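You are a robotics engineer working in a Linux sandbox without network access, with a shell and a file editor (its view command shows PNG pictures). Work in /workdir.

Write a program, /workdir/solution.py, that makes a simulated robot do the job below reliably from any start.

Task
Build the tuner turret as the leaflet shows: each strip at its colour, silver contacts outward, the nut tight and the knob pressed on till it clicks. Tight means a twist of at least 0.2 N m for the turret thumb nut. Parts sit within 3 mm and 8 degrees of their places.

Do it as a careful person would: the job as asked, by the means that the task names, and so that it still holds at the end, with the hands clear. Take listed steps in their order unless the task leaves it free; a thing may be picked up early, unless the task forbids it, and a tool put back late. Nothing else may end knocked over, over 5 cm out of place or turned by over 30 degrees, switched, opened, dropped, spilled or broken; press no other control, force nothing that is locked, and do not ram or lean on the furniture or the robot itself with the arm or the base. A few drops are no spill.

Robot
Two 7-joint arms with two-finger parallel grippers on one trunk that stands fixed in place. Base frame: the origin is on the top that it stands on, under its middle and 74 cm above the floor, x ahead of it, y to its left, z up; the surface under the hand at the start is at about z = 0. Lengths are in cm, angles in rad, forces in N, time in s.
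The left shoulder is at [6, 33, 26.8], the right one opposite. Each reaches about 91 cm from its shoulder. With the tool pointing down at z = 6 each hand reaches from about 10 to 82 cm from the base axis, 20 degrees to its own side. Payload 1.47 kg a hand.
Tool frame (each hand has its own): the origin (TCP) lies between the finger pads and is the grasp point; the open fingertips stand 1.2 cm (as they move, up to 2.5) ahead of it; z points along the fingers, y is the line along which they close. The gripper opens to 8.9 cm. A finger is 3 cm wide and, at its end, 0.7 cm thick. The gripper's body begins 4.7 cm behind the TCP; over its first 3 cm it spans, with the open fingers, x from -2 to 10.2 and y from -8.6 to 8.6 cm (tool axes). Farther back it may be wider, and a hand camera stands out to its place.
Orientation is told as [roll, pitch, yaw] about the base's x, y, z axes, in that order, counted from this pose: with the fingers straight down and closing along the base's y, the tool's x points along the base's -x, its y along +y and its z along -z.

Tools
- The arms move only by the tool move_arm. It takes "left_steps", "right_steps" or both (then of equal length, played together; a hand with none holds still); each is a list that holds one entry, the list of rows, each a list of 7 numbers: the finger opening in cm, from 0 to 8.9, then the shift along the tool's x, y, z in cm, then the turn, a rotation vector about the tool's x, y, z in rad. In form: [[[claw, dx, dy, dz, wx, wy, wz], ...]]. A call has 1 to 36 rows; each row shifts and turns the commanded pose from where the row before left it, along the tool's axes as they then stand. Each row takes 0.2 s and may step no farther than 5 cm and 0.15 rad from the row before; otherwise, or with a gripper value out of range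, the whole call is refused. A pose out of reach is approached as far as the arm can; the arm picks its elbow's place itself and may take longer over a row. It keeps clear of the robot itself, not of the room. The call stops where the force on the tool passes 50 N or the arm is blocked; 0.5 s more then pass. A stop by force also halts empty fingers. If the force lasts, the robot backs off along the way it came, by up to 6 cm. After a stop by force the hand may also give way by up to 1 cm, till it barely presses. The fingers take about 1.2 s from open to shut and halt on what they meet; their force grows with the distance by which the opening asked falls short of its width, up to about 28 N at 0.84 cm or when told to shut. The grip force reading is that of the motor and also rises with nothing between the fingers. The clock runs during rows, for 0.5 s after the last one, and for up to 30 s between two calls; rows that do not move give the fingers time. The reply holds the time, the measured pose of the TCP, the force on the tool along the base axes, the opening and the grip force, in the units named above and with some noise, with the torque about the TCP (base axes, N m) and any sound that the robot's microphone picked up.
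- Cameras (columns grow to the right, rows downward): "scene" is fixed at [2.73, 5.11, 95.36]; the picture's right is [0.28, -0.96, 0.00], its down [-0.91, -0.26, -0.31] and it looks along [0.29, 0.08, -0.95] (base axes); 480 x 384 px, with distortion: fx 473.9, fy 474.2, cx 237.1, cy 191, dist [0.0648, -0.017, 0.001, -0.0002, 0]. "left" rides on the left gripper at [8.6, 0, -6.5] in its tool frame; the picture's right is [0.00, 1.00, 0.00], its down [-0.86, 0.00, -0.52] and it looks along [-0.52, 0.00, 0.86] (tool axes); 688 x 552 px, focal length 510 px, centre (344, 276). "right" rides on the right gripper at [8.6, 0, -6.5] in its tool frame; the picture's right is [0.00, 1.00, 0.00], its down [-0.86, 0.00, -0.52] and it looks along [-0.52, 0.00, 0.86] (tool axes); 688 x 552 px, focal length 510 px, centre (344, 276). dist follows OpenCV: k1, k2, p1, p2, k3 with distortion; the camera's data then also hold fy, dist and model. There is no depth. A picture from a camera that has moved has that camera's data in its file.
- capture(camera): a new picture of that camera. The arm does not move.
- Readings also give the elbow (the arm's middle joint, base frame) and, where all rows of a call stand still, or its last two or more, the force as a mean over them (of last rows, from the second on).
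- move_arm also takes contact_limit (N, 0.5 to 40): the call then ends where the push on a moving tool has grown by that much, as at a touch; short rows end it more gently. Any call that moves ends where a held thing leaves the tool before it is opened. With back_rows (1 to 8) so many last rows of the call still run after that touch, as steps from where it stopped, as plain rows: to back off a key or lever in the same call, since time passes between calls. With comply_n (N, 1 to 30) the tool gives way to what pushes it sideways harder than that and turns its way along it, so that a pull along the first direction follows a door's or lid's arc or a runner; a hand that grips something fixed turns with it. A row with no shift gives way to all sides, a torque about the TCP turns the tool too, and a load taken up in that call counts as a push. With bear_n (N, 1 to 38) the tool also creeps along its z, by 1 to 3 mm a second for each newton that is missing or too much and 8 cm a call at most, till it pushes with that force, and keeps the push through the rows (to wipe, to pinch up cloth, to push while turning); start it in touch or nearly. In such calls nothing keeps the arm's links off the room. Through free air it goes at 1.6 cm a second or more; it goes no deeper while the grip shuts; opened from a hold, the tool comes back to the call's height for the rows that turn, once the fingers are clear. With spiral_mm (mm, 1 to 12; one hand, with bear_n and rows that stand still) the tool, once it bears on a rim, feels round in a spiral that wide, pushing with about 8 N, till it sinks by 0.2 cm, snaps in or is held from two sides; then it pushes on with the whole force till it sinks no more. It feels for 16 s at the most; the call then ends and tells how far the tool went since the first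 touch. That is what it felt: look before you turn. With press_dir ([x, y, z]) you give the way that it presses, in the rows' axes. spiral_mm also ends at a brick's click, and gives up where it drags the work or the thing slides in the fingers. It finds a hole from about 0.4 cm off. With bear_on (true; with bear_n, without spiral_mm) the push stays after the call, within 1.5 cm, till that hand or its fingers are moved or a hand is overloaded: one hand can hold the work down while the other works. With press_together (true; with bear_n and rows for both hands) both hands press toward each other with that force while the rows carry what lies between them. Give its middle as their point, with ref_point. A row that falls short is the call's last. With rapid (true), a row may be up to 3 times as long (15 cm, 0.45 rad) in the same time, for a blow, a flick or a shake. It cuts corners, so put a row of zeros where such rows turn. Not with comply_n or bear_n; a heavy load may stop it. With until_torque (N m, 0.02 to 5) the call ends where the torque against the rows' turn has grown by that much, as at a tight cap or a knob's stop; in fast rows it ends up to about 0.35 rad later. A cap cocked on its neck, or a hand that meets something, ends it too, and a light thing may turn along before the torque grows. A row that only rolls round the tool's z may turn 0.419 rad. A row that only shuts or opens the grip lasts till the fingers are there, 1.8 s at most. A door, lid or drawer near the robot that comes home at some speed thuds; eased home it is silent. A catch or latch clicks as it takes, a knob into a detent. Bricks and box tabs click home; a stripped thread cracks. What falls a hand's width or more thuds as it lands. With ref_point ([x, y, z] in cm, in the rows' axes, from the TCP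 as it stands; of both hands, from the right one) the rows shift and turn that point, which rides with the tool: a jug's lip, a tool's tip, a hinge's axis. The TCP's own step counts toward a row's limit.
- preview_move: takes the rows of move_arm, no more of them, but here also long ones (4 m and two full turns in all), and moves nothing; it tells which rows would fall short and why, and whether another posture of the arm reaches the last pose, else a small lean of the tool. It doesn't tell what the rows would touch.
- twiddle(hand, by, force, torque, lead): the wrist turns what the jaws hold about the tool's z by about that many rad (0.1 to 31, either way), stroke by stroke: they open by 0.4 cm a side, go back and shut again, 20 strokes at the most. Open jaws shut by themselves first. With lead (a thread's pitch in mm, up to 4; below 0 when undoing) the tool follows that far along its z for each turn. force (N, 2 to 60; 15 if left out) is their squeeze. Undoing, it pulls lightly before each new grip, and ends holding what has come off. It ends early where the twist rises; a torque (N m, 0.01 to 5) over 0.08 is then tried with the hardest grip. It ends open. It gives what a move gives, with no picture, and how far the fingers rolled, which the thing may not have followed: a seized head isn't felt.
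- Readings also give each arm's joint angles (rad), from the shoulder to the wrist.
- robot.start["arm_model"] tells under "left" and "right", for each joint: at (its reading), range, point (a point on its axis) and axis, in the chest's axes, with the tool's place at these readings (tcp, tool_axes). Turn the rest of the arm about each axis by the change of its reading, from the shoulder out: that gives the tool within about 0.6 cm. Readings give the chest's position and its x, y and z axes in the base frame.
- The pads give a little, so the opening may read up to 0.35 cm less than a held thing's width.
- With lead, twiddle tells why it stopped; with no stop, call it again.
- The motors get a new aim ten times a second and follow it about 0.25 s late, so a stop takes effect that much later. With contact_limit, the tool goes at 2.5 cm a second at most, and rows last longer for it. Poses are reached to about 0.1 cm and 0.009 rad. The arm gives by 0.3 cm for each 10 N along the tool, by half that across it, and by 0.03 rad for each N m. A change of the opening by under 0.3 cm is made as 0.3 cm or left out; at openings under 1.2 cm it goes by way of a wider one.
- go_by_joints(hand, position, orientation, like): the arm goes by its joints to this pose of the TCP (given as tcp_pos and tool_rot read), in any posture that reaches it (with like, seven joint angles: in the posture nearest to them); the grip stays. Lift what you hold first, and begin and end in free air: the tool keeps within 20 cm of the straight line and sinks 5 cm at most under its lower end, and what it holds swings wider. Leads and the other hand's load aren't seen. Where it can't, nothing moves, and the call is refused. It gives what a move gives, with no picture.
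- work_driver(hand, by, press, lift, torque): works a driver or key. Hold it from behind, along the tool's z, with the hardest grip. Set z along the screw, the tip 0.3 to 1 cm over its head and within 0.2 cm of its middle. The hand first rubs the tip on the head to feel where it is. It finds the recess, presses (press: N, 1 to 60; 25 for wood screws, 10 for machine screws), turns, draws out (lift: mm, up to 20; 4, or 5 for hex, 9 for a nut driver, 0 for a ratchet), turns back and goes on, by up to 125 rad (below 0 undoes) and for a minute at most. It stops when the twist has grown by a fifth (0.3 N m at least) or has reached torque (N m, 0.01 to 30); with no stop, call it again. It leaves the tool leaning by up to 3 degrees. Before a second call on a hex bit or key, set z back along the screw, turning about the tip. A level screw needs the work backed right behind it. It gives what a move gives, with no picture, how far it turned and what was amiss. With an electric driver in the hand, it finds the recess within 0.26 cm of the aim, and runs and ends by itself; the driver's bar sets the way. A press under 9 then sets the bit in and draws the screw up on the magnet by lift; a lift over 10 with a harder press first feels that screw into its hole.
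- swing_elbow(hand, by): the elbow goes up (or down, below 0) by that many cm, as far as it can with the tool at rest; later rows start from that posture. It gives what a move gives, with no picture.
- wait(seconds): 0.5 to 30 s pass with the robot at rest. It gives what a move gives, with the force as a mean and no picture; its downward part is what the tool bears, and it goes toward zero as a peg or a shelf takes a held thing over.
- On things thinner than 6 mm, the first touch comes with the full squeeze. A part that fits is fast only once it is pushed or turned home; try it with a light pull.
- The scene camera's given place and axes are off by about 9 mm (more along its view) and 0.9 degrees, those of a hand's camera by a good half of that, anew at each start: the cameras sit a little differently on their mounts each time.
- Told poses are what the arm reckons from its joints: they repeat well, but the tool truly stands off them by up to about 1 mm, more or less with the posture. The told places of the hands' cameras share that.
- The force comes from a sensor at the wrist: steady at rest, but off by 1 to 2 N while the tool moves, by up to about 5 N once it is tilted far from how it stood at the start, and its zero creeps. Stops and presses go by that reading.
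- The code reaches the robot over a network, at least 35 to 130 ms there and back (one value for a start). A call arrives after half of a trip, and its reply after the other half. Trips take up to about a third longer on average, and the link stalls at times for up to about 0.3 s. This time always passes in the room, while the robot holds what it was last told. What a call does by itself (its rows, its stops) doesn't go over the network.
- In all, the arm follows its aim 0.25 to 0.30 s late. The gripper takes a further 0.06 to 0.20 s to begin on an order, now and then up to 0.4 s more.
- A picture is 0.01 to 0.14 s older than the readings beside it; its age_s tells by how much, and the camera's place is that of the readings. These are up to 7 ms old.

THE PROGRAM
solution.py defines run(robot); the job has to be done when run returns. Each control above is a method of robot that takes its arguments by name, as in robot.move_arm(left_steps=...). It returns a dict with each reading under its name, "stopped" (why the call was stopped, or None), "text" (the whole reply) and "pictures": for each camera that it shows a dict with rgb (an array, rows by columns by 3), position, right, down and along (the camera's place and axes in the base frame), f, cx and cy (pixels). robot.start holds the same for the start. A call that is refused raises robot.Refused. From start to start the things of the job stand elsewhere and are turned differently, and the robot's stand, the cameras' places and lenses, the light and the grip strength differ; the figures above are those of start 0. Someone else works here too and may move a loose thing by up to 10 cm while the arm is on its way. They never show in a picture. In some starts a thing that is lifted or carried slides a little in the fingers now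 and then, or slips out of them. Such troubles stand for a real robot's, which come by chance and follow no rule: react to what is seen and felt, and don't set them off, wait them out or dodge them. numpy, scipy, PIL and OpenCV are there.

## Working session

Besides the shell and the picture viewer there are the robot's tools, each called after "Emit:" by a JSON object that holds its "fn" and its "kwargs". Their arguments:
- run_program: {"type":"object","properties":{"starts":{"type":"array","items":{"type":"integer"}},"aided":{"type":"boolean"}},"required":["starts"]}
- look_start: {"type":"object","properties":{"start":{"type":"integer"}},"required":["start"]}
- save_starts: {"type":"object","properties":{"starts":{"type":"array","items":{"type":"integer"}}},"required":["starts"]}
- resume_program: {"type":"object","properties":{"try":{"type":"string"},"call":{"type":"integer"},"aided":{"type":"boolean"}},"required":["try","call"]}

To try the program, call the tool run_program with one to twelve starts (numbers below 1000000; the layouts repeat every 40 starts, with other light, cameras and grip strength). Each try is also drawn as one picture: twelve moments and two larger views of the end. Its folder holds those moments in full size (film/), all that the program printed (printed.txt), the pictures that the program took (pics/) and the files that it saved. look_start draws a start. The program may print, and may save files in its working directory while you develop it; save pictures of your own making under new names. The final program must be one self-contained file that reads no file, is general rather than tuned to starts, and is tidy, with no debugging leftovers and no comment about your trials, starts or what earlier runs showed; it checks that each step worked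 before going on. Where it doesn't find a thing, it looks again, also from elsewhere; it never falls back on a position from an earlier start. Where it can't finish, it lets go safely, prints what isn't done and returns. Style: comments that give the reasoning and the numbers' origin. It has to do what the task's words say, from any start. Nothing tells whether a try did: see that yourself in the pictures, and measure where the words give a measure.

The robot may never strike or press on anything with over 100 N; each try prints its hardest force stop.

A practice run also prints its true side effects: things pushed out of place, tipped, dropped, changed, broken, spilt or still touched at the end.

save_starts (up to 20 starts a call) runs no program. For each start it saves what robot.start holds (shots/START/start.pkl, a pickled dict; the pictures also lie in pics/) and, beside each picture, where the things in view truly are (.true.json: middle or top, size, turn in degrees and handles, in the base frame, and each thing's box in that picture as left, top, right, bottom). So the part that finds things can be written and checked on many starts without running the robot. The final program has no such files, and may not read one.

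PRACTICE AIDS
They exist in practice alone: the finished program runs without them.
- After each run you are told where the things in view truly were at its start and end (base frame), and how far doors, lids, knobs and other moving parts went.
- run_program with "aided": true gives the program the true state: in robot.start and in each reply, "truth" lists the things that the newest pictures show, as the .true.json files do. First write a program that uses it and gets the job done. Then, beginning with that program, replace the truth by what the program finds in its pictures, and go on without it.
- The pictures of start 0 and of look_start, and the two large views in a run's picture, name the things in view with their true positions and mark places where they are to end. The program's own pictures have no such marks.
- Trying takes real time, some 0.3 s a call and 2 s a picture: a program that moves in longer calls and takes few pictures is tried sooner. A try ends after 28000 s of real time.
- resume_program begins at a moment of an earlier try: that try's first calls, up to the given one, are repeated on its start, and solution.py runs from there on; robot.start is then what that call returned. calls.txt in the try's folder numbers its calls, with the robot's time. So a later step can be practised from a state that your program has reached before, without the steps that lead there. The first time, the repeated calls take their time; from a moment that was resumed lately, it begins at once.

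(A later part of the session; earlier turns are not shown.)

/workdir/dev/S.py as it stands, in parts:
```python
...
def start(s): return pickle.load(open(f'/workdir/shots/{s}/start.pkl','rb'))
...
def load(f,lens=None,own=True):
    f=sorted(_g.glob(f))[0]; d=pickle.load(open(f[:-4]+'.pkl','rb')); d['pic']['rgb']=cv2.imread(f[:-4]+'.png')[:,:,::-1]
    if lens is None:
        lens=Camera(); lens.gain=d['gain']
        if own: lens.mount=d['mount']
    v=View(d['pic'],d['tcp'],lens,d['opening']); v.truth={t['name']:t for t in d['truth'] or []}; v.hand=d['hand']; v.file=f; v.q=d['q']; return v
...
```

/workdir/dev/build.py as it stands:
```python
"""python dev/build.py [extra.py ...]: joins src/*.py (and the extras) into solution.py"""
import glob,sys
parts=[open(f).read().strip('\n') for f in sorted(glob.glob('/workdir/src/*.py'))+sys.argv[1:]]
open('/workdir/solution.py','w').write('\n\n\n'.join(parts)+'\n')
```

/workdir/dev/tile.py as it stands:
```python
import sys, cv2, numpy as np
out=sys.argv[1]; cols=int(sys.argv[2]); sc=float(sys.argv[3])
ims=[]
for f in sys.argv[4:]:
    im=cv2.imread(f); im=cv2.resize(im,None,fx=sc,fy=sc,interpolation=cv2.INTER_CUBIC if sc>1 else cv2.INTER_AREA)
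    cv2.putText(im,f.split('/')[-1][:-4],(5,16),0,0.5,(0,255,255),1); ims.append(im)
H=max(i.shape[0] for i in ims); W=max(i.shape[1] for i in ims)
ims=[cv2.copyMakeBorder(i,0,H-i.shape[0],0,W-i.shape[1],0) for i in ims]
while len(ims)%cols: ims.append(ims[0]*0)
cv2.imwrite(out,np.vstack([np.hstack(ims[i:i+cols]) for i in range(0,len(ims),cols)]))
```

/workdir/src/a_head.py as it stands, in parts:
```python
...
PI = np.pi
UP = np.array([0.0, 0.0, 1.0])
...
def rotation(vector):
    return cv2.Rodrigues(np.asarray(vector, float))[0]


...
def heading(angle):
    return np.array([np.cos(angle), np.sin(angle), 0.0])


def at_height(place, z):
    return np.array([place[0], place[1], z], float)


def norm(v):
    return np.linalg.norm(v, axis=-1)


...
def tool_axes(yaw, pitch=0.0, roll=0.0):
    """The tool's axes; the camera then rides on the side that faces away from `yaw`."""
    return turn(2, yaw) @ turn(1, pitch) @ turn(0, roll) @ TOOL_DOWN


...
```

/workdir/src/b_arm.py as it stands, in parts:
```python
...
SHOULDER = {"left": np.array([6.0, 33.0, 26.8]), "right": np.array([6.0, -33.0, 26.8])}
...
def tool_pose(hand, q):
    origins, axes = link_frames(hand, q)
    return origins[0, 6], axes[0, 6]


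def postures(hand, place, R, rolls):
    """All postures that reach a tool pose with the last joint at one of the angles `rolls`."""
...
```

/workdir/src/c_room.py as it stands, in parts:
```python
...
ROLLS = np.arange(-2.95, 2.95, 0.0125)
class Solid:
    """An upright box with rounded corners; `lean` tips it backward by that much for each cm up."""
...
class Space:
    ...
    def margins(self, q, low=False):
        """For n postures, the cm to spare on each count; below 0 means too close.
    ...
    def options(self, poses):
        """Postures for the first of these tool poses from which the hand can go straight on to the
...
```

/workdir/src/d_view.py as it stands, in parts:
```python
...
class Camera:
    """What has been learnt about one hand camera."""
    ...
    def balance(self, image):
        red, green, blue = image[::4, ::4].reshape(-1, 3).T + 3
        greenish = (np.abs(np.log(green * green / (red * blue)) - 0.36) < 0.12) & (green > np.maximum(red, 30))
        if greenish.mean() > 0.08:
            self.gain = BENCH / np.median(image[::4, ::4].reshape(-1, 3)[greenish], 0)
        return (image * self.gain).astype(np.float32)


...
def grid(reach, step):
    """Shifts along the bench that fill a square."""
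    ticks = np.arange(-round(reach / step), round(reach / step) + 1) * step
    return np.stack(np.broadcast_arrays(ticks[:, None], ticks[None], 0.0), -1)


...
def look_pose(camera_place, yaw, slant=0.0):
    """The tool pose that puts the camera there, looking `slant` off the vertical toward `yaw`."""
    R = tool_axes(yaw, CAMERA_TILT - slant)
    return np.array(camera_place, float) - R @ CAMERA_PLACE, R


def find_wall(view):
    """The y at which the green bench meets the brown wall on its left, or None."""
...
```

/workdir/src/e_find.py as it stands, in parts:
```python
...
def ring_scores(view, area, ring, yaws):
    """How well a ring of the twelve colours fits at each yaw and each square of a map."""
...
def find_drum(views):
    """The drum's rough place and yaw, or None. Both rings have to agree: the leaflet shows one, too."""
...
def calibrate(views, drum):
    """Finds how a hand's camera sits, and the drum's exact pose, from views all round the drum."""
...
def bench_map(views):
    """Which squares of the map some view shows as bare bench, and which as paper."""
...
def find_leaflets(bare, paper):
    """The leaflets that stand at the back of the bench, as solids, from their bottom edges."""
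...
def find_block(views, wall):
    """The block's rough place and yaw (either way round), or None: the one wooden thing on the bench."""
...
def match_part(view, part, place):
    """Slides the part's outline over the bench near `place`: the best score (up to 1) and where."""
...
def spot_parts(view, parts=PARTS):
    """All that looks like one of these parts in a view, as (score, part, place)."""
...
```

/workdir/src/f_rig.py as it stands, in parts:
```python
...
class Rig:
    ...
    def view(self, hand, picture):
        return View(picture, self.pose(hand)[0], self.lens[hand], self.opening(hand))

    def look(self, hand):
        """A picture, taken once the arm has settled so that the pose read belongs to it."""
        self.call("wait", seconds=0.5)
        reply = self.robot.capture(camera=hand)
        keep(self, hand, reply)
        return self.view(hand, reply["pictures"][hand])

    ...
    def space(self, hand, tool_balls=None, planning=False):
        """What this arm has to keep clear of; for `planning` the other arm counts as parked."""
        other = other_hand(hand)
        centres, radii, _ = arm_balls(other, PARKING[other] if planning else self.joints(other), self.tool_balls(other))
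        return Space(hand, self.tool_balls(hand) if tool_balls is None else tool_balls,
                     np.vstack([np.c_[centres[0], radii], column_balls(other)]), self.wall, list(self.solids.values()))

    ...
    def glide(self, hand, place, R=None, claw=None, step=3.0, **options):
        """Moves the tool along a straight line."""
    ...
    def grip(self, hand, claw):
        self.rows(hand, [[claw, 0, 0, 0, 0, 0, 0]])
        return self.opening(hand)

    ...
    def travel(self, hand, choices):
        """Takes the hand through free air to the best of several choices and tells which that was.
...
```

View /workdir/viz/t2.png

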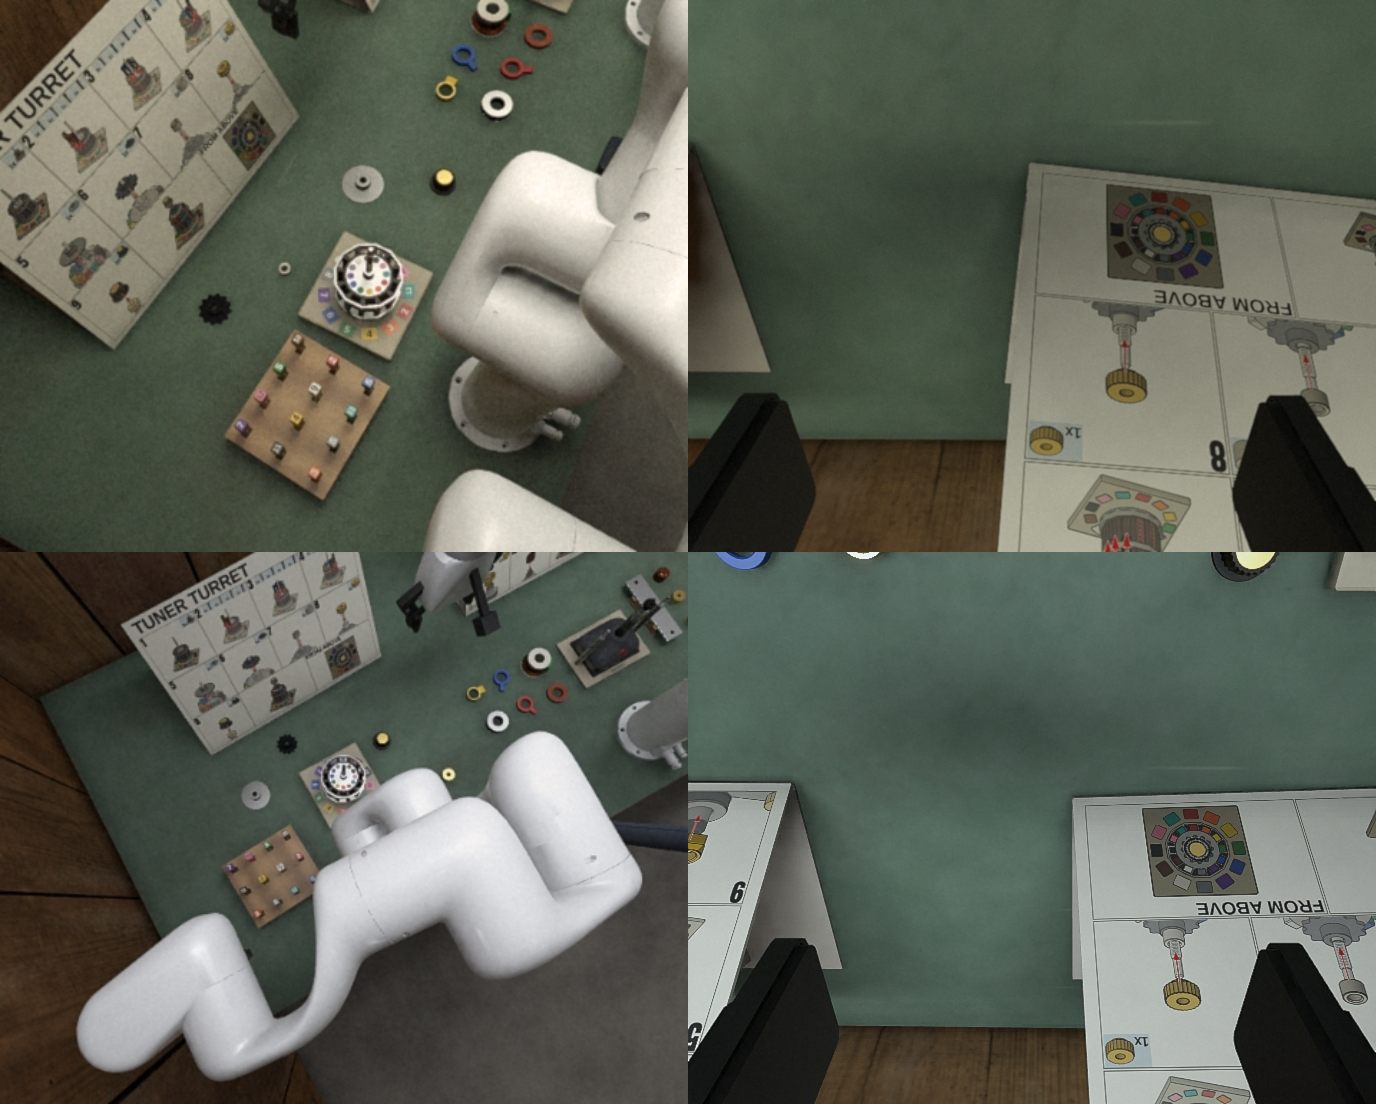

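```bash
cd /workdir && ls runs/006_start0 runs/007_start0 runs/010_start0 runs/011_start0 runs/012_start0 | grep -v pkl | tr '\n' ' '; cat > /tmp/t2.py <<'E'
exec(open('/workdir/dev/S.py').read())
import json
for s in range(40):
    T={}
    for f in _g.glob(f'/workdir/shots/{s}/pics/*.true.json'):
        d=json.load(open(f))
        for t in (d if isinstance(d,list) else d.get('things',d)): T[t['name']]=t
    y=[t.get('yaw',t.get('turn')) for n,t in T.items() if 'strip' in n]
    print(s,len(y),round(min(y)),round(max(y)),end=' | ')
print(T['red channel strip'])
E
python /tmp/t2.py
```

```text
runs/006_start0: calls.txt film film.png pics printed.txt solution.py v001_left.png v002_left.png v003_left.png v004_left.png v005_left.png v006_left.png v007_left.png v008_right.png v009_right.png v010_right.png v011_right.png  runs/007_start0: calls.txt film film.png pics printed.txt solution.py v001_left.png v002_left.png  runs/010_start0: calls.txt film film.png pics printed.txt solution.py v001_left.png v002_left.png v003_left.png v004_left.png v005_left.png v006_left.png v007_left.png v008_left.png v009_left.png v010_left.png v011_left.png v012_left.png v013_left.png v014_left.png  runs/011_start0: calls.txt film film.png pics printed.txt solution.py v001_right.png v002_right.png v003_right.png v004_right.png v005_right.png v006_right.png v007_right.png v008_right.png v009_right.png v010_right.png v011_right.png v012_right.png  runs/012_start0: calls.txt film film.png pics printed.txt solution.py v001_right.png v002_right.png v003_right.png v004_right.png v005_right.png v006_right.png v007_right.png v008_right.png v009_right.png 0 12 -115 -115 | 1 12 -71 -71 | 2 12 -94 -94 | 3 12 -89 -89 | 4 10 -109 -109 | 5 12 -93 -93 | 6 12 -123 -123 | 7 11 -87 -87 | 8 12 -86 -86 | 9 12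 -115 -115 | 10 12 -113 -113 | 11 12 -89 -89 | 12 12 -75 -75 | 13 12 -85 -85 | 14 12 -97 -97 | 15 12 -83 -83 | 16 12 -85 -85 | 17 12 -106 -106 | 18 12 -76 -76 | 19 10 -100 -100 | 20 12 -102 -102 | 21 12 -96 -96 | 22 12 -79 -79 | 23 12 -88 -88 | 24 12 -112 -112 | 25 12 -58 -58 | 26 12 -94 -94 | 27 11 -112 -112 | 28 12 -88 -88 | 29 12 -91 -91 | 30 12 -119 -119 | 31 11 -77 -77 | 32 12 -66 -66 | 33 12 -109 -109 | 34 12 -94 -94 | 35 12 -87 -87 | 36 12 -97 -97 | 37 12 -83 -83 | 38 12 -60 -60 | 39 12 -92 -92 | {'name': 'red channel strip', 'centre': [22.9, 19.4, 3.9], 'size': [1.2, 1.2, 6.8], 'yaw': -92.0, 'tilt': 0, 'foot_top_z': [0.5, 7.3]}
```

```bash
cd /workdir && python dev/tile.py viz/t.png 3 0.85 runs/006_start0/v00{1,2,3,4,5,6,8,9}_*.png runs/006_start0/v010_right.png
```

```text
(no output)
```

View /workdir/viz/t.png

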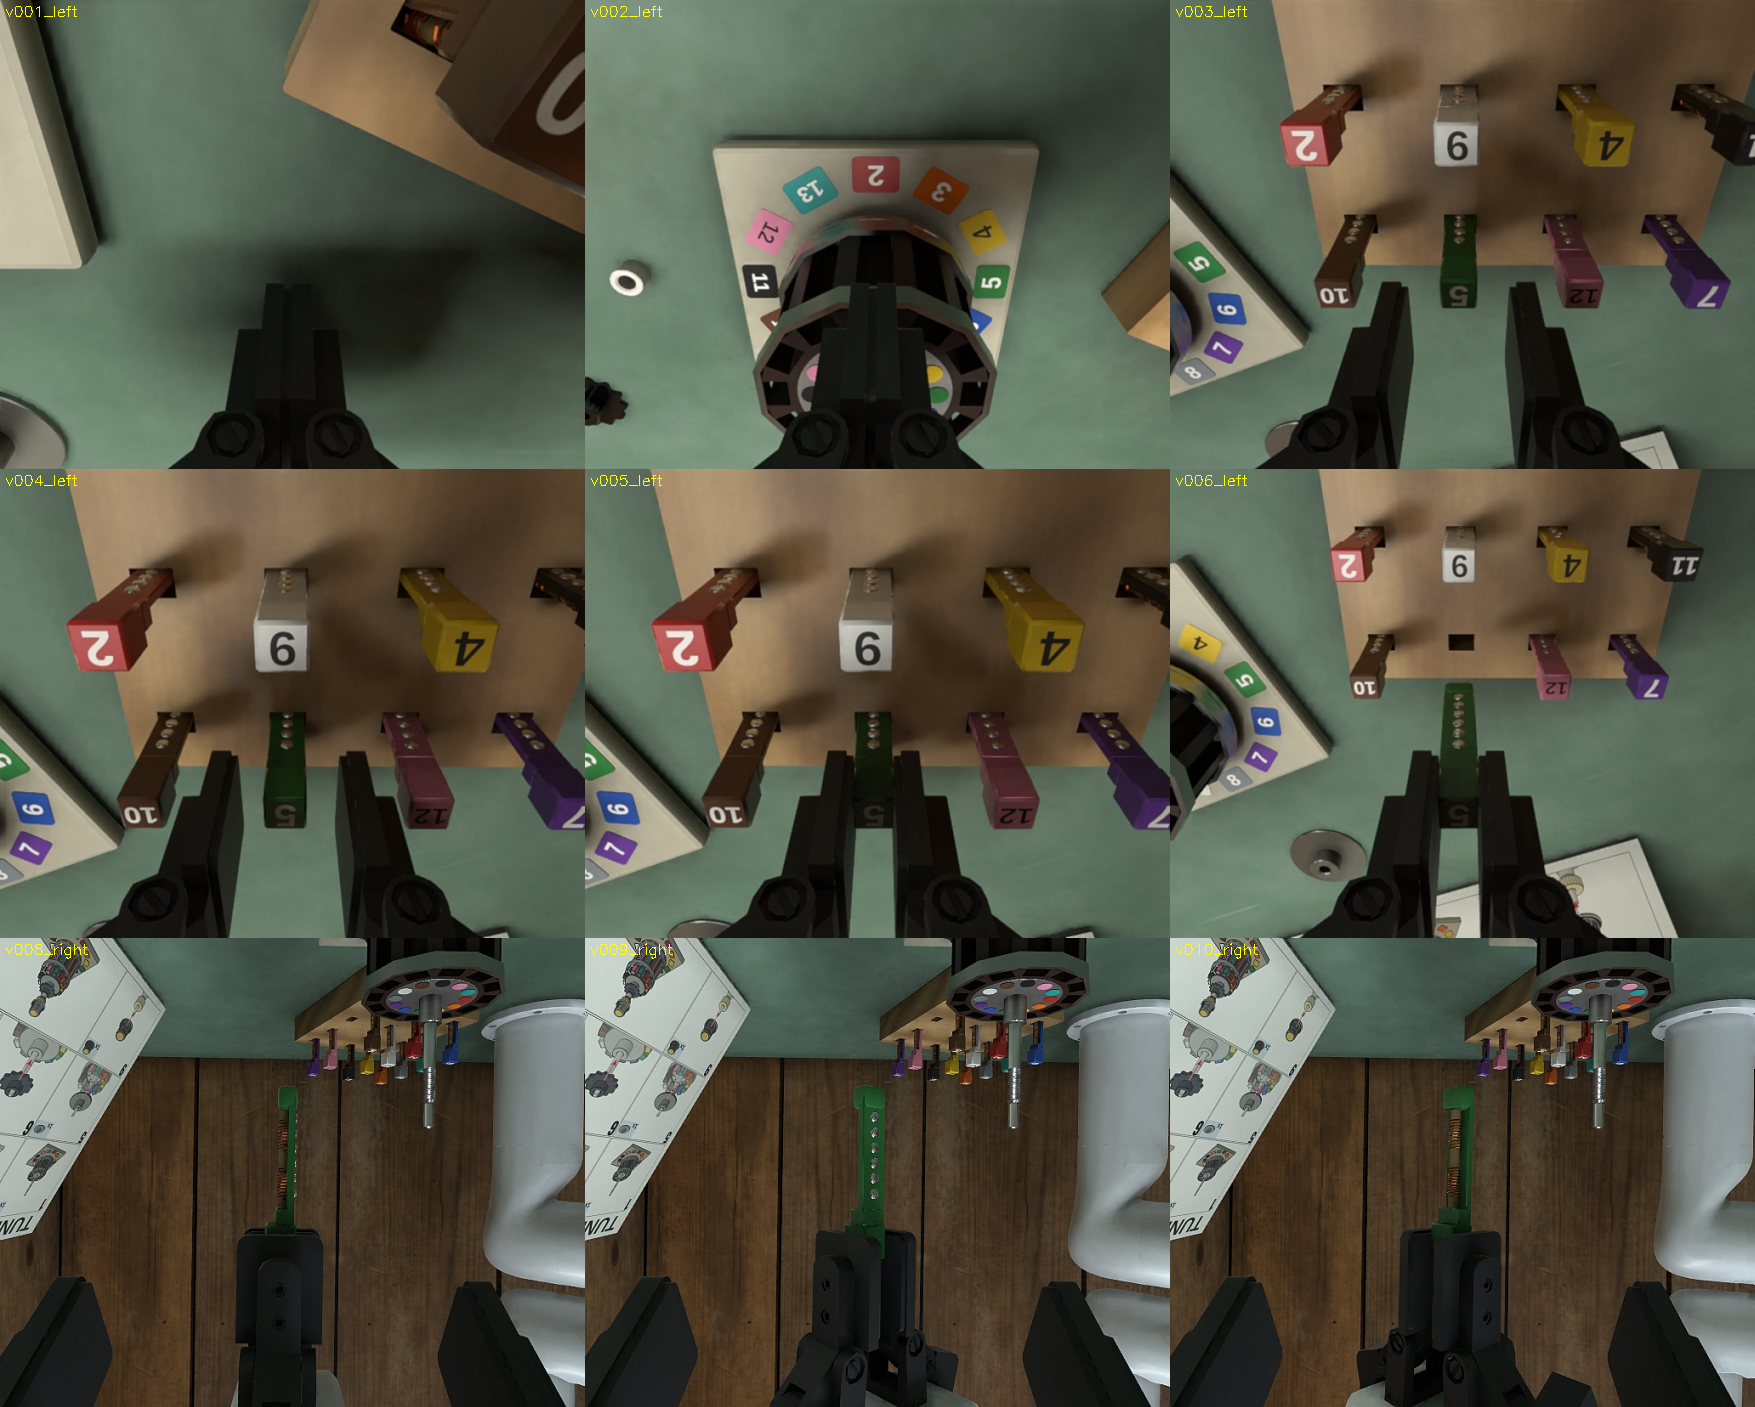

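```bash
cd /workdir && cat > dev/x_collect.py <<'E'
def run(robot):
    rig=Rig(robot); rig.wall=find_wall(rig.view('left',robot.start['pictures']['left'])); print('wall',rig.wall)
    TAG[0]='survey'; V=[]
    for hand,y in(('right',-12),('right',14),('left',min(rig.wall-20,48))):
        rig.travel(hand,[[look_pose((26,y,48),yaw)] for yaw in(0.5,-0.5,0,PI/2,-PI/2)]); V.append(rig.look(hand))
    drum=find_drum(V)
    rig.solids={f'leaflet{k}':s for k,s in enumerate(find_leaflets(*bench_map(V)))}
    rig.solids['neighbour']=Solid((26,drum[1]-90),26.0,half=(16,40))
    rig.solids['spindle']=Solid(drum,16.2,radius=0.4)
    block=find_block(V,rig.wall)
    for hand in('left','right'):
        TAG[0]='cal'; C=[]; rig.grip(hand,6.0)
        sp=rig.space(hand,planning=True)
        def pose(yaw,z,back): return at_height(drum,z)+back*heading(yaw),tool_axes(yaw)
        good=[y for y in np.arange(-6,6)*PI/6 if sp.options([pose(y,21.5,2.0)])[1].max(initial=-1)>0.5]
        print(hand,np.round(good,1))
        if len(good)<3: continue
        pick=[good[k] for k in np.unique(np.round(np.linspace(0,len(good)-1,4,endpoint=len(good)<12)).astype(int))]
        for k,y in enumerate(pick):
            rig.travel(hand,[[pose(y,21.5,2.0)]]); C.append(rig.look(hand))
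        try:
            rig.travel(hand,[[look_pose(at_height(drum,30)+dx*heading(y+PI/2),y)] for y in good for dx in(-5,5)]); C.append(rig.look(hand))
        except Trouble as t: print(t)
        t=time.time(); d,support=calibrate(C,drum); print(hand,d.round(3).tolist(),rig.lens[hand].mount.round(3).tolist(),round(support,2),round(time.time()-t,1))
        TAG[0]='block'
        for side in(0,PI):
            try:
                rig.travel(hand,[[(at_height(block,24)+3*heading(block[2]+side+a),tool_axes(block[2]+side+a))] for a in(0,)]); rig.look(hand)
            except Trouble as t: print(t)
    F=[f for v in V for f in spot_parts(v)]
    for P in PARTS:
        s,_,xy=max([f for f in F if f[1] is P],key=lambda f:f[0]); TAG[0]=P.name.split()[-1]
        for hand in('right','left'):
            try:
                ch=[[(at_height(xy,21),tool_axes(y)),(at_height(xy,10),tool_axes(y))] for y in np.arange(12)*PI/6]
                if not any(rig.space(hand,planning=True).options(c)[1].max(initial=-1)>0.5 for c in ch): continue
                rig.grip(hand,P.width+2.2)
                rig.travel(hand,ch); v=rig.look(hand); s,xy=match_part(v,P,xy)
                rig.glide(hand,at_height(xy,10),contact_limit=5); rig.look(hand); rig.glide(hand,at_height(xy,21)); break
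            except Trouble as t: print(t)
    print(rig.now['time_s'],[l for l in rig.now['text'].split('\n') if 'hardest' in l])
E
python dev/build.py dev/hooks.py dev/x_collect.py
```

```text
(no output)
```

Emit:
{"fn": "run_program", "kwargs": {"starts": [1,2,20,35], "aided": true}}

```text
start 1: the program ran to its end; ended at 185 s after 125 calls; force stops 0; side effects: none; picture: runs/016_start1/film.png
truly, at the start (base frame, cm): red channel strip middle [30.0, 19.4, 3.9], turned -71.0 degrees; orange channel strip middle [21.4, 29.2, 3.9], turned -71.0 degrees; yellow channel strip middle [27.4, 27.0, 3.9], turned -71.0 degrees; green channel strip middle [33.4, 24.8, 3.9], turned -71.0 degrees; blue channel strip middle [25.2, 17.8, 3.9], turned -71.0 degrees; purple channel strip middle [30.9, 32.3, 3.9], turned -71.0 degrees; grey channel strip middle [22.7, 25.4, 3.9], turned -71.0 degrees; white channel strip middle [28.7, 23.2, 3.9], turned -71.0 degrees; brown channel strip middle [34.7, 21.0, 3.9], turned -71.0 degrees; black channel strip middle [26.2, 30.8, 3.9], turned -71.0 degrees; pink channel strip middle [32.2, 28.6, 3.9], turned -71.0 degrees; teal channel strip middle [24.0, 21.6, 3.9], turned -71.0 degrees; retaining plate middle [2.8, -10.3, 0.7], turned -117.0 degrees; detent star middle [28.1, -10.7, 0.6], turned -29.0 degrees; turret thumb nut middle [21.1, -13.1, 0.7], turned -112.0 degrees; channel knob middle [11.6, -11.4, 1.0], turned -118.0 degrees
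truly, at the end (base frame, cm): red channel strip middle [30.0, 19.4, 3.9], turned -71.0 degrees; orange channel strip middle [21.4, 29.2, 3.9], turned -71.0 degrees; yellow channel strip middle [27.4, 27.0, 3.9], turned -71.0 degrees; green channel strip middle [33.4, 24.8, 3.9], turned -71.0 degrees; blue channel strip middle [25.2, 17.8, 3.9], turned -71.0 degrees; purple channel strip middle [30.9, 32.3, 3.9], turned -71.0 degrees; grey channel strip middle [22.7, 25.4, 3.9], turned -71.0 degrees; white channel strip middle [28.7, 23.2, 3.9], turned -71.0 degrees; brown channel strip middle [34.7, 21.0, 3.9], turned -71.0 degrees; black channel strip middle [26.2, 30.8, 3.9], turned -71.0 degrees; pink channel strip middle [32.2, 28.6, 3.9], turned -71.0 degrees; teal channel strip middle [24.0, 21.6, 3.9], turned -71.0 degrees; retaining plate middle [2.8, -10.3, 0.7], turned -117.0 degrees; detent star middle [28.1, -10.7, 0.6], turned -29.0 degrees; nylon collar middle [4.2, 9.3, 0.5], turned -25.0 degrees; turret thumb nut middle [21.1, -13.1, 0.7], turned -112.0 degrees
wall 48.47690709473421
left [-3.1 -2.6 -2.1 -1.6 -1.  -0.5  0.   0.5  1.   1.6  2.1  2.6]
left [21.982, 3.007, 3.136] [0.317, 0.388, 0.267, -0.001, -0.003, 0.013] 0.81 0.7
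right [-3.1 -2.6 -2.1 -1.6 -1.  -0.5  0.   0.5  1.   1.6  2.1  2.6]
right [21.993, 2.997, 3.134] [1.244, 0.147, 0.094, 0.001, -0.004, 0.001] 0.82 0.7
184.8 []

start 2: the program ran to its end; ended at 141 s after 92 calls; force stops 0; side effects: none; picture: runs/016_start2/film.png
truly, at the start (base frame, cm): red channel strip middle [26.1, 39.4, 3.9], turned -94.0 degrees; orange channel strip middle [22.1, 51.7, 3.9], turned -94.0 degrees; yellow channel strip middle [26.8, 47.3, 3.9], turned -94.0 degrees; green channel strip middle [31.4, 43.0, 3.9], turned -94.0 degrees; blue channel strip middle [21.1, 39.8, 3.9], turned -94.0 degrees; purple channel strip middle [32.1, 50.9, 3.9], turned -94.0 degrees; grey channel strip middle [21.8, 47.7, 3.9], turned -94.0 degrees; white channel strip middle [26.4, 43.4, 3.9], turned -94.0 degrees; brown channel strip middle [31.1, 39.0, 3.9], turned -94.0 degrees; black channel strip middle [27.1, 51.3, 3.9], turned -94.0 degrees; pink channel strip middle [31.7, 46.9, 3.9], turned -94.0 degrees; teal channel strip middle [21.5, 43.7, 3.9], turned -94.0 degrees; retaining plate middle [34.9, 13.1, 0.7], turned -121.0 degrees; detent star middle [44.0, 38.7, 0.6], turned 170.0 degrees; nylon collar middle [38.4, 29.7, 0.5], turned 78.0 degrees; channel knob middle [24.8, 7.8, 1.0], turned -124.0 degrees
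truly, at the end (base frame, cm): orange channel strip middle [22.1, 51.7, 3.9], turned -94.0 degrees; yellow channel strip middle [26.8, 47.3, 3.9], turned -94.0 degrees; green channel strip middle [31.4, 43.0, 3.9], turned -94.0 degrees; purple channel strip middle [32.1, 50.9, 3.9], turned -94.0 degrees; grey channel strip middle [21.8, 47.7, 3.9], turned -94.0 degrees; white channel strip middle [26.4, 43.4, 3.9], turned -94.0 degrees; brown channel strip middle [31.1, 39.0, 3.9], turned -94.0 degrees; black channel strip middle [27.1, 51.3, 3.9], turned -94.0 degrees; pink channel strip middle [31.7, 46.9, 3.9], turned -94.0 degrees; retaining plate middle [34.9, 13.1, 0.7], turned -121.0 degrees; detent star middle [44.0, 38.7, 0.6], turned 170.0 degrees; nylon collar middle [38.4, 29.7, 0.5], turned 78.0 degrees; channel knob middle [24.8, 7.8, 1.0], turned -124.0 degrees; turret drum middle [27.0, 28.0, 8.1], turned -90.0 degrees; turret leaflet middle [59.9, 27.4, 13.3], turned -96.0 degrees; strip block middle [26.4, 45.4, 1.5], turned -94.0 degrees
wall 73.2342531464798
left [-3.1 -2.6 -2.1 -1.6 -1.  -0.5  0.   0.5  1.   1.6  2.1  2.6]
left [27.028, 28.042, 3.15] [-0.205, 0.025, -0.45, -0.008, 0.009, -0.006] 0.8 0.6
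right []
the left arm found no clear way to [ 5.3 21.6 21. ]
140.5 []

start 20: the program ran to its end; ended at 176 s after 117 calls; force stops 0; side effects: none; picture: runs/016_start20/film.png
truly, at the start (base frame, cm): red channel strip middle [23.9, 17.8, 3.9], turned -102.0 degrees; orange channel strip middle [21.5, 30.6, 3.9], turned -102.0 degrees; yellow channel strip middle [25.5, 25.6, 3.9], turned -102.0 degrees; green channel strip middle [29.6, 20.7, 3.9], turned -102.0 degrees; blue channel strip middle [19.0, 18.8, 3.9], turned -102.0 degrees; purple channel strip middle [31.2, 28.6, 3.9], turned -102.0 degrees; grey channel strip middle [20.6, 26.6, 3.9], turned -102.0 degrees; white channel strip middle [24.7, 21.7, 3.9], turned -102.0 degrees; brown channel strip middle [28.8, 16.8, 3.9], turned -102.0 degrees; black channel strip middle [26.3, 29.6, 3.9], turned -102.0 degrees; pink channel strip middle [30.4, 24.6, 3.9], turned -102.0 degrees; teal channel strip middle [19.8, 22.7, 3.9], turned -102.0 degrees; retaining plate middle [29.6, -17.4, 0.7], turned -5.0 degrees; detent star middle [34.8, 2.4, 0.6], turned 98.0 degrees; nylon collar middle [11.0, -3.3, 0.5], turned 100.0 degrees; turret thumb nut middle [20.6, -8.3, 0.7], turned -135.0 degrees
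truly, at the end (base frame, cm): red channel strip middle [23.9, 17.8, 3.9], turned -102.0 degrees; orange channel strip middle [21.5, 30.6, 3.9], turned -102.0 degrees; yellow channel strip middle [25.5, 25.6, 3.9], turned -102.0 degrees; green channel strip middle [29.6, 20.7, 3.9], turned -102.0 degrees; blue channel strip middle [19.0, 18.8, 3.9], turned -102.0 degrees; purple channel strip middle [31.2, 28.6, 3.9], turned -102.0 degrees; grey channel strip middle [20.6, 26.6, 3.9], turned -102.0 degrees; white channel strip middle [24.7, 21.7, 3.9], turned -102.0 degrees; brown channel strip middle [28.8, 16.8, 3.9], turned -102.0 degrees; black channel strip middle [26.3, 29.6, 3.9], turned -102.0 degrees; pink channel strip middle [30.4, 24.6, 3.9], turned -102.0 degrees; teal channel strip middle [19.8, 22.7, 3.9], turned -102.0 degrees; retaining plate middle [29.6, -17.4, 0.7], turned -5.0 degrees; detent star middle [34.8, 2.4, 0.6], turned 98.0 degrees; nylon collar middle [11.0, -3.3, 0.5], turned 100.0 degrees; turret thumb nut middle [20.6, -8.3, 0.7], turned -135.0 degrees
wall 48.08039181069007
left [-3.1 -2.6 -2.1 -1.6 -1.  -0.5  0.   0.5  1.   1.6  2.1  2.6]
left [21.976, 2.966, 3.137] [0.928, 0.401, -0.744, -0.003, -0.0, 0.009] 0.8 0.7
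right [-3.1 -2.6 -2.1 -1.6 -1.  -0.5  0.   0.5  1.   1.6  2.1  2.6]
right [22.022, 2.93, 3.132] [-0.55, -0.199, 0.993, -0.006, -0.009, 0.002] 0.82 0.6
175.9 []

start 35: the program ran to its end; ended at 136 s after 88 calls; force stops 0; side effects: none; picture: runs/016_start35/film.png
truly, at the start (base frame, cm): red channel strip middle [18.0, 42.8, 3.9], turned -87.0 degrees; orange channel strip middle [12.4, 54.5, 3.9], turned -87.0 degrees; yellow channel strip middle [17.6, 50.8, 3.9], turned -87.0 degrees; green channel strip middle [22.7, 47.0, 3.9], turned -87.0 degrees; blue channel strip middle [13.0, 42.6, 3.9], turned -87.0 degrees; purple channel strip middle [22.3, 55.0, 3.9], turned -87.0 degrees; grey channel strip middle [12.6, 50.5, 3.9], turned -87.0 degrees; white channel strip middle [17.8, 46.8, 3.9], turned -87.0 degrees; brown channel strip middle [22.9, 43.1, 3.9], turned -87.0 degrees; black channel strip middle [17.3, 54.8, 3.9], turned -87.0 degrees; pink channel strip middle [22.5, 51.0, 3.9], turned -87.0 degrees; teal channel strip middle [12.8, 46.5, 3.9], turned -87.0 degrees; retaining plate middle [34.2, 44.6, 0.7], turned -1.0 degrees; detent star middle [40.6, 33.7, 0.6], turned -136.0 degrees; turret thumb nut middle [18.3, 7.9, 0.7], turned -143.0 degrees; channel knob middle [31.5, 16.0, 1.0], turned -45.0 degrees
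truly, at the end (base frame, cm): red channel strip middle [18.0, 42.8, 3.9], turned -87.0 degrees; orange channel strip middle [12.4, 54.5, 3.9], turned -87.0 degrees; yellow channel strip middle [17.6, 50.8, 3.9], turned -87.0 degrees; green channel strip middle [22.7, 47.0, 3.9], turned -87.0 degrees; blue channel strip middle [13.0, 42.6, 3.9], turned -87.0 degrees; purple channel strip middle [22.3, 55.0, 3.9], turned -87.0 degrees; grey channel strip middle [12.6, 50.5, 3.9], turned -87.0 degrees; white channel strip middle [17.8, 46.8, 3.9], turned -87.0 degrees; brown channel strip middle [22.9, 43.1, 3.9], turned -87.0 degrees; black channel strip middle [17.3, 54.8, 3.9], turned -87.0 degrees; pink channel strip middle [22.5, 51.0, 3.9], turned -87.0 degrees; teal channel strip middle [12.8, 46.5, 3.9], turned -87.0 degrees; retaining plate middle [34.2, 44.6, 0.7], turned -1.0 degrees; detent star middle [40.6, 33.7, 0.6], turned -136.0 degrees; nylon collar middle [19.5, 16.1, 0.5], turned -46.0 degrees; turret thumb nut middle [18.3, 7.9, 0.7], turned -143.0 degrees
wall 74.0810318976832
left [-3.1 -2.6 -2.1 -1.6 -1.  -0.5  0.   0.5  1.   1.6  2.1  2.6]
left [27.075, 27.998, 3.15] [-0.018, -0.074, 0.367, -0.0, 0.0, -0.013] 0.85 0.6
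right []
136.2 []
```

```bash
cd /workdir && cat > dev/layouts.py <<'E'
exec(open('/workdir/dev/S.py').read())
import json
class SV(View):
    def __init__(s,p):
        s.lens=Camera(); s.image=s.lens.balance(cv2.GaussianBlur(p['rgb'].astype(np.float32),(0,0),0.5)); s.size=np.array(s.image.shape[1::-1]); s.focal=p['f']; s.centre=np.array([p['cx'],p['cy']])
        s.p=p; s.fingers=np.zeros(s.image.shape[:2],np.uint8)
    def camera(s): return np.array(s.p['position']),np.array([s.p['right'],s.p['down'],s.p['along']]).T
L={}
for s in range(40):
    st=start(s); T={}
    for f in _g.glob(f'/workdir/shots/{s}/pics/*.true.json'):
        for t in json.load(open(f)): T[t['name']]=t
    class R: start=st
    rig=Rig(R); wall=find_wall(rig.view('left',st['pictures']['left']))
    v=SV(st['pictures']['scene']); area=grid(10,0.2)+[25,wall-45.5,0]
    sc=ring_scores(v,area,DOTS,[PI])[0]+ring_scores(v,area,PATCHES,[PI])[0]; sc=cv2.blur(sc,(3,3)); i,j=np.unravel_index(sc.argmax(),sc.shape)
    L[s]=dict(T=T,wall=wall,drum=area[i,j,:2],sc=sc.max())
    print(s,round(wall,1),area[i,j,:2].round(0),round(sc.max(),1),T.get('turret drum',{}).get('centre',''),len([n for n in T if 'strip' not in n]),end=' | ')
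pickle.dump(L,open('/workdir/dev/layouts.pkl','wb'))
E
python dev/layouts.py; grep -n "refused\|leg left off [1-9]\|leg left off 0.[3-9]" runs/016_start2/log.txt | cut -c1-250
```

```text
6:leg left off 0.34 [24.6 21.2  3.9 32.2 17.6 23.8 35.5 17.5 13.1 24.5]
66:refused left [-2.44 -0.85  0.37  2.73 -2.85 -1.24  1.9 ] it found no way there; nothing moved
67:refused left [-2.44 -0.85  0.37  2.73 -2.85 -1.24  1.9 ] it found no way there; nothing moved
68:refused left [-2.59 -0.9   0.42  2.74 -2.8  -1.27  2.81] it found no way there; nothing moved
70:refused left [-2.85 -1.01  0.5   2.76 -2.71 -1.35  1.53] it found no way there; nothing moved
71:refused left [-2.85 -1.01  0.5   2.76 -2.71 -1.35  1.53] it found no way there; nothing movedTraceback (most recent call last):
  File "/workdir/dev/layouts.py", line 12, in <module>
    for t in json.load(open(f)): T[t['name']]=t
                                   ~^^^^^^^^
TypeError: string indices must be integers, not 'str'
```

```bash
cd /workdir && sed -i "s|for t in json.load(open(f)): T|for t in json.load(open(f))['things']: T|" dev/layouts.py && python dev/layouts.py; echo; sed -n 60,74p runs/016_start2/log.txt | cut -c1-200
```

```text
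0 53.9 [27.  9.] 1.5  4 | 1 48.5 [22.  4.] 1.2  4 | 2 73.2 [28. 27.] 1.5  4 | 3 48.6 [23.  1.] 1.5  4 | 4 74.6 [28. 31.] 1.4  6 | 5 53.5 [27.  8.] 1.4  4 | 6 73.3 [29. 27.] 1.5  4 | 7 53.7 [27.  8.] 1.4  5 | 8 53.7 [26.  9.] 1.5  4 | 9 64.2 [28. 20.] 1.3  4 | 10 48.2 [21.  4.] 1.5  4 | 11 53.8 [27. 11.] 1.4  4 | 12 53.2 [27.  7.] 1.6  4 | 13 74.4 [26. 28.] 1.4  4 | 14 54.2 [28. 10.] 1.4  4 | 15 53.7 [28.  9.] 1.3  4 | 16 49.7 [21.  3.] 1.6  4 | 17 49.4 [22.  3.] 1.5  4 | 18 53.8 [27.  6.] 1.6  4 | 19 53.7 [28.  9.] 1.2 [27.0, 8.0, 8.1] 6 | 20 48.1 [23.  4.] 1.4  4 | 21 48.5 [23.  4.] 1.4  4 | 22 48.7 [23.  2.] 1.5  4 | 23 53.7 [29.  6.] 1.5  4 | 24 53.6 [22.  6.] 1.4  4 | 25 58.9 [26. 14.] 1.5  4 | 26 54.0 [26. 10.] 1.5  4 | 27 53.7 [21.  8.] 1.5  5 | 28 54.1 [26.  5.] 1.3  4 | 29 59.3 [21. 13.] 1.4  4 | 30 53.2 [28.  8.] 1.4  4 | 31 53.6 [27. 10.] 1.5  5 | 32 53.6 [26.  9.] 1.2  4 | 33 79.2 [24. 28.] 0.3  4 | 34 53.4 [28.  9.] 1.5  4 | 35 74.1 [28. 29.] 1.2  4 | 36 54.0 [27.  6.] 1.5  4 | 37 79.2 [22. 35.] 0.5  4 | 38 69.2 [21. 23.] 1.2  4 | 39 53.4 [18.  9.] 1.0 [22.0, 8.0, 8.1] 4 | 
picture v016_left_collar
  move_arm left t=113.8 p=[38.41, 29.79, 21.04] F=[-0.4, 0.1, -0.2] o=3.68 wall=29.8  
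  move_arm left t=115.3 p=[38.38, 29.76, 20.99] F=[0.0, 0.1, 0.2] o=4.8 wall=29.8  
leg left off 0.08 [31.9 45.7  4.1 30.5 20.1 30.8 14.   3.7 11.1 15.5 16.5 18.3 14.8]
leg left off 0.04 [30.  55.2  4.8 26.2 23.4 26.2 12.1  3.3 13.2 24.  29.7 26.3 14.8]
leg left off 0.11 [25.1 55.1  4.  11.2 23.4 24.7 13.4  4.7 12.8 20.5 25.2 24.6 14.8]
refused left [-2.44 -0.85  0.37  2.73 -2.85 -1.24  1.9 ] it found no way there; nothing moved
refused left [-2.44 -0.85  0.37  2.73 -2.85 -1.24  1.9 ] it found no way there; nothing moved
refused left [-2.59 -0.9   0.42  2.74 -2.8  -1.27  2.81] it found no way there; nothing moved
leg left off 0.08 [22.2 51.1  3.9  7.2 23.4 25.2  4.4  4.5 10.  31.5 36.8 26.1 13.8]
refused left [-2.85 -1.01  0.5   2.76 -2.71 -1.35  1.53] it found no way there; nothing moved
refused left [-2.85 -1.01  0.5   2.76 -2.71 -1.35  1.53] it found no way there; nothing moved
  move_arm left t=126.3 p=[20.37, 10.83, 24.41] F=[-0.1, -0.2, 0.2] o=5.08 wall=22.2  
leg left off 0.02 [20.6 57.7  3.9 15.2 23.4 13.8 17.   6.4  9.8 39.1 35.1  9.7 14.8]
leg left off 0.04 [15.2 56.   3.9 15.2 23.4 28.3  1.   7.3 10.  25.4 28.  21.7 14.7]
```

```bash
cd /workdir && cat >> dev/S.py <<'E'
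def layout(s):
    L=pickle.load(open('/workdir/dev/layouts.pkl','rb'))[s%40]
    L['drum']=np.array([22. if L['drum'][0]<24.5 else 27.,round((L['wall']-48.7)/5)*5+3,PI]); return L
class Fake:
    class Refused(Exception): pass
    def __init__(s,k): s.start=start(k)
E
cat > /tmp/t2.py <<'E'
exec(open('/workdir/dev/S.py').read())
L=layout(2); rig=Rig(Fake(2)); rig.wall=L['wall']; rig.solids={}
rig.claw={'left':4.8,'right':4.8}
sp=rig.space('left',planning=True)
for q in ([-2.44,-0.85,0.37,2.73,-2.85,-1.24,1.9],[-2.59,-0.9,0.42,2.74,-2.8,-1.27,2.81],[-2.85,-1.01,0.5,2.76,-2.71,-1.35,1.53]):
    q=np.array(q); print(tool_pose('left',q)[0],sp.margins(q)[0].round(1))
sp=rig.space('right',planning=True)
for p in ((27,28,21.5),(27,28,27),(27,28,12),(5.3,21.6,21),(5.3,21.6,3)):
  for y in (0,PI/2,PI,-PI/2):
    for tilt in (0,0.3):
        d=np.array(p)-SHOULDER['right']; ax=np.cross(UP,d); ax/=norm(ax)
        q=postures('right',np.array(p,float),rotation(-ax*tilt)@tool_axes(y),ROLLS)
        if len(q):
            m=sp.margins(q,low=p[2]<17); k=m.min(1).argmax(); print(p,round(y,1),tilt,m[k].round(1),q[k].round(1))
E
python /tmp/t2.py
```

```text
[ 5.4  21.67 21.02] [21.2 44.6  1.   5.3 23.4 29.4  1.   1.3  7. ]
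[ 5.25 21.64 21.  ] [21.3 44.6  1.   5.6 23.4 30.   1.   1.9  6. ]
[ 5.27 21.54 21.02] [22.4 44.7  1.1  5.4 23.4 31.3  1.   1.3  3.5]
(27, 28, 21.5) 0 0 [45.3 36.7  3.9 18.6 17.7  2.4  1.5 16.1  1.7] [ 0.7  0.8  0.9  1.1 -0.6  1.4 -1.6]
(27, 28, 21.5) 0 0.3 [51.7 38.1  4.  22.4 17.2  3.7  0.8  1.3  0.9] [-2.8 -0.9 -1.7  1.6 -1.1  1.2 -1.3]
(27, 28, 21.5) 1.6 0 [44.  37.7  4.6 11.2 10.6  0.8  1.5  0.7  4.1] [ 1.1  0.7  0.2  1.2 -0.2  1.3  2.9]
(27, 28, 21.5) 1.6 0.3 [48.  41.   4.3  2.9  5.   1.3  1.3  5.9  7.9] [ 1.8  0.5 -0.7  1.6  0.4  0.8  2.5]
(27, 28, 21.5) 3.1 0 [45.4 36.7  3.9 19.  18.   2.5  1.5 16.1  1.5] [ 0.7  0.8  0.9  1.1 -0.6  1.4  1.5]
(27, 28, 21.5) 3.1 0.3 [51.7 38.1  4.  22.4 23.4  5.1  0.8 15.4  1.1] [ 0.3  0.9  1.4  1.6 -1.1  1.2  1.8]
(27, 28, 21.5) -1.6 0 [45.3 32.5  4.8 18.8 17.8  2.4  1.5 16.1  1.6] [ 0.7  0.8  0.9  1.1 -0.6  1.4 -0. ]
(27, 28, 21.5) -1.6 0.3 [51.7 34.8  4.6 22.3 17.2  5.1  1.3  1.4  1.3] [-2.8 -0.9 -1.8  1.6 -1.1  1.1  0.2]
(27, 28, 27) 0 0 [45.4 36.7  3.9 20.  18.5  0.3  7.  13.1  0.5] [ 0.7  0.9  1.1  0.9 -0.8  1.7 -1.6]
(27, 28, 27) 0 0.3 [51.4 38.1  3.9 16.7 17.3  2.8  6.3 18.5  8.9] [ 0.7  0.4  0.7  1.5 -0.3  1.  -1.7]
(27, 28, 27) 1.6 0 [44.4 37.7  4.6 12.9 11.9 -1.2  7.  -0.1  3.4] [ 1.   0.7  0.5  1.  -0.3  1.5  2.9]
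(27, 28, 27) 1.6 0.3 [50.3 41.   4.5 11.5 12.6  1.4  6.8  1.4  9.7] [ 1.2  0.4  0.1  1.6 -0.   0.9  2.8]
(27, 28, 27) 3.1 0 [45.4 36.7  3.9 19.8 18.3  0.3  7.  13.2  0.6] [ 0.7  0.9  1.1  0.9 -0.8  1.7  1.6]
(27, 28, 27) 3.1 0.3 [51.4 38.1  3.9 16.9 17.6  2.8  6.3 22.2  8.8] [ 0.7  0.4  0.7  1.5 -0.4  1.   1.5]
(27, 28, 27) -1.6 0 [45.5 32.5  4.8 20.1 15.7  0.4  7.   7.9  0.4] [-2.4 -0.9 -2.   0.9 -0.8  1.7 -0. ]
(27, 28, 27) -1.6 0.3 [51.4 34.8  4.7 16.8 17.4  2.8  6.8 22.2  8.9] [ 0.7  0.4  0.7  1.5 -0.3  1.  -0.1]
(27, 28, 12) 0 0 [43.5 36.7  5.4  9.7  7.7  3.4 13.  15.5  2.9] [ 1.2  0.7  0.   1.3 -0.   1.1 -1.9]
(27, 28, 12) 0 0.3 [47.8 38.1  5.5  3.9  3.9  3.6 11.5  4.7  6. ] [-1.4 -0.6  2.6  1.8  0.5  0.6 -2.2]
(27, 28, 12) 1.6 0 [43.  37.7  5.9  7.4  5.5  3.3 13.   2.9  2.8] [ 1.4  0.7 -0.2  1.3  0.1  1.1  2.7]
(27, 28, 12) 1.6 0.3 [48.5 41.   5.8  5.9  5.6  5.1 12.4  5.   6.5] [ 1.6  0.5 -0.4  1.8  0.3  0.6  2.6]
(27, 28, 12) 3.1 0 [43.5 36.7  5.4  9.6  7.6  3.8 13.  18.5  2.9] [ 1.2  0.7 -0.   1.3  0.   1.1  1.2]
(27, 28, 12) 3.1 0.3 [48.9 38.1  5.5  7.   6.5  5.5 11.5 19.1  6.7] [ 1.5  0.5 -0.3  1.8  0.3  0.6  1.1]
(27, 28, 12) -1.6 0 [43.4 32.5  6.   9.4  7.4  3.8 13.  18.5  2.9] [ 1.2  0.7 -0.   1.3  0.   1.1 -0.3]
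(27, 28, 12) -1.6 0.3 [51.7 34.8  6.3 16.3 15.1  7.4 12.4 19.3  6.3] [ 0.8  0.6  0.5  1.8 -0.4  0.6 -0.1]
(5.3, 21.6, 21) 0 0 [49.5 43.1  4.1 11.1 23.4 -5.1  1.  11.3 -4.2] [ 0.5  1.2  1.7  1.7 -1.2  1.7 -0.9]
(5.3, 21.6, 21) 0 0.3 [58.8 44.6  3.9  1.4 18.4 -1.5  0.2 14.1 12.8] [ 1.   0.1  0.6  2.1 -0.1  0.7 -1.5]
(5.3, 21.6, 21) 1.6 0 [49.5 44.1  4.2  9.5 23.4 -5.1  1.   7.4 -4.9] [ 0.6  1.2  1.8  1.7 -1.2  1.7 -2.4]
(5.3, 21.6, 21) 1.6 0.3 [58.5 47.6  4.7  2.8 20.1  0.   1.   0.1 12.3] [ 0.5  0.2  1.2  2.1 -0.3  0.7 -2.9]
(5.3, 21.6, 21) 3.1 0 [49.5 43.1  4.1 11.2 23.4 -5.1  1.   9.9 -4.9] [ 0.6  1.2  1.8  1.7 -1.2  1.7  2.3]
(5.3, 21.6, 21) 3.1 0.3 [58.8 44.6  3.9  1.4 18.4 -1.5  0.2 14.1 12.8] [ 1.1  0.1  0.5  2.1 -0.1  0.7  1.6]
(5.3, 21.6, 21) -1.6 0 [49.4 38.9  4.2 11.4 23.4 -6.9  1.   9.7 -6.8] [ 0.6  1.3  1.8  1.7 -1.3  1.8  0.7]
(5.3, 21.6, 21) -1.6 0.3 [56.1 41.4  4.1  7.7 23.4 -3.7  1.  12.1 -2.6] [ 0.3  1.1  1.8  2.  -1.3  1.3  0.8]
(5.3, 21.6, 3) 0 0 [51.7 43.1  5.4  3.5  8.1 -3.3  4.  16.7  6.4] [ 1.4  0.5  0.2  1.9 -0.2  0.7 -1.4]
(5.3, 21.6, 3) 0 0.3 [56.5 44.6  5.6  4.4 14.9 -1.7  2.4 13.5  6.2] [ 0.9  0.6  0.7  2.1 -1.   0.4 -0.9]
(5.3, 21.6, 3) 1.6 0 [51.6 44.1  6.2  4.6  8.8 -1.9  4.  -0.2  6.2] [ 1.3  0.6  0.3  1.9 -0.3  0.7 -3. ]
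(5.3, 21.6, 3) 1.6 0.3 [58.4 47.6  6.1  0.9  9.6  0.8  3.7  0.9  8.1] [ 1.4  0.5  0.2  2.2 -0.3  0.2 -2.9]
(5.3, 21.6, 3) 3.1 0 [51.7 43.1  5.4  3.4  8.  -3.3  4.  16.7  6.4] [ 1.4  0.5  0.2  1.9 -0.2  0.7  1.7]
(5.3, 21.6, 3) 3.1 0.3 [56.5 44.6  5.6  4.5 15.1 -1.7  2.4  9.7  6.1] [ 0.8  0.6  0.7  2.1 -1.   0.4  2.3]
(5.3, 21.6, 3) -1.6 0 [51.8 38.9  6.3  3.   7.7 -7.2  4.  16.7  6.4] [ 1.4  0.5  0.2  1.9 -0.2  0.7  0.1]
(5.3, 21.6, 3) -1.6 0.3 [55.3 41.4  5.6  6.2 23.4 -4.9  3.8 14.2 -0.3] [ 0.5  0.9  1.1  2.1 -1.4  0.7  0.9]
```

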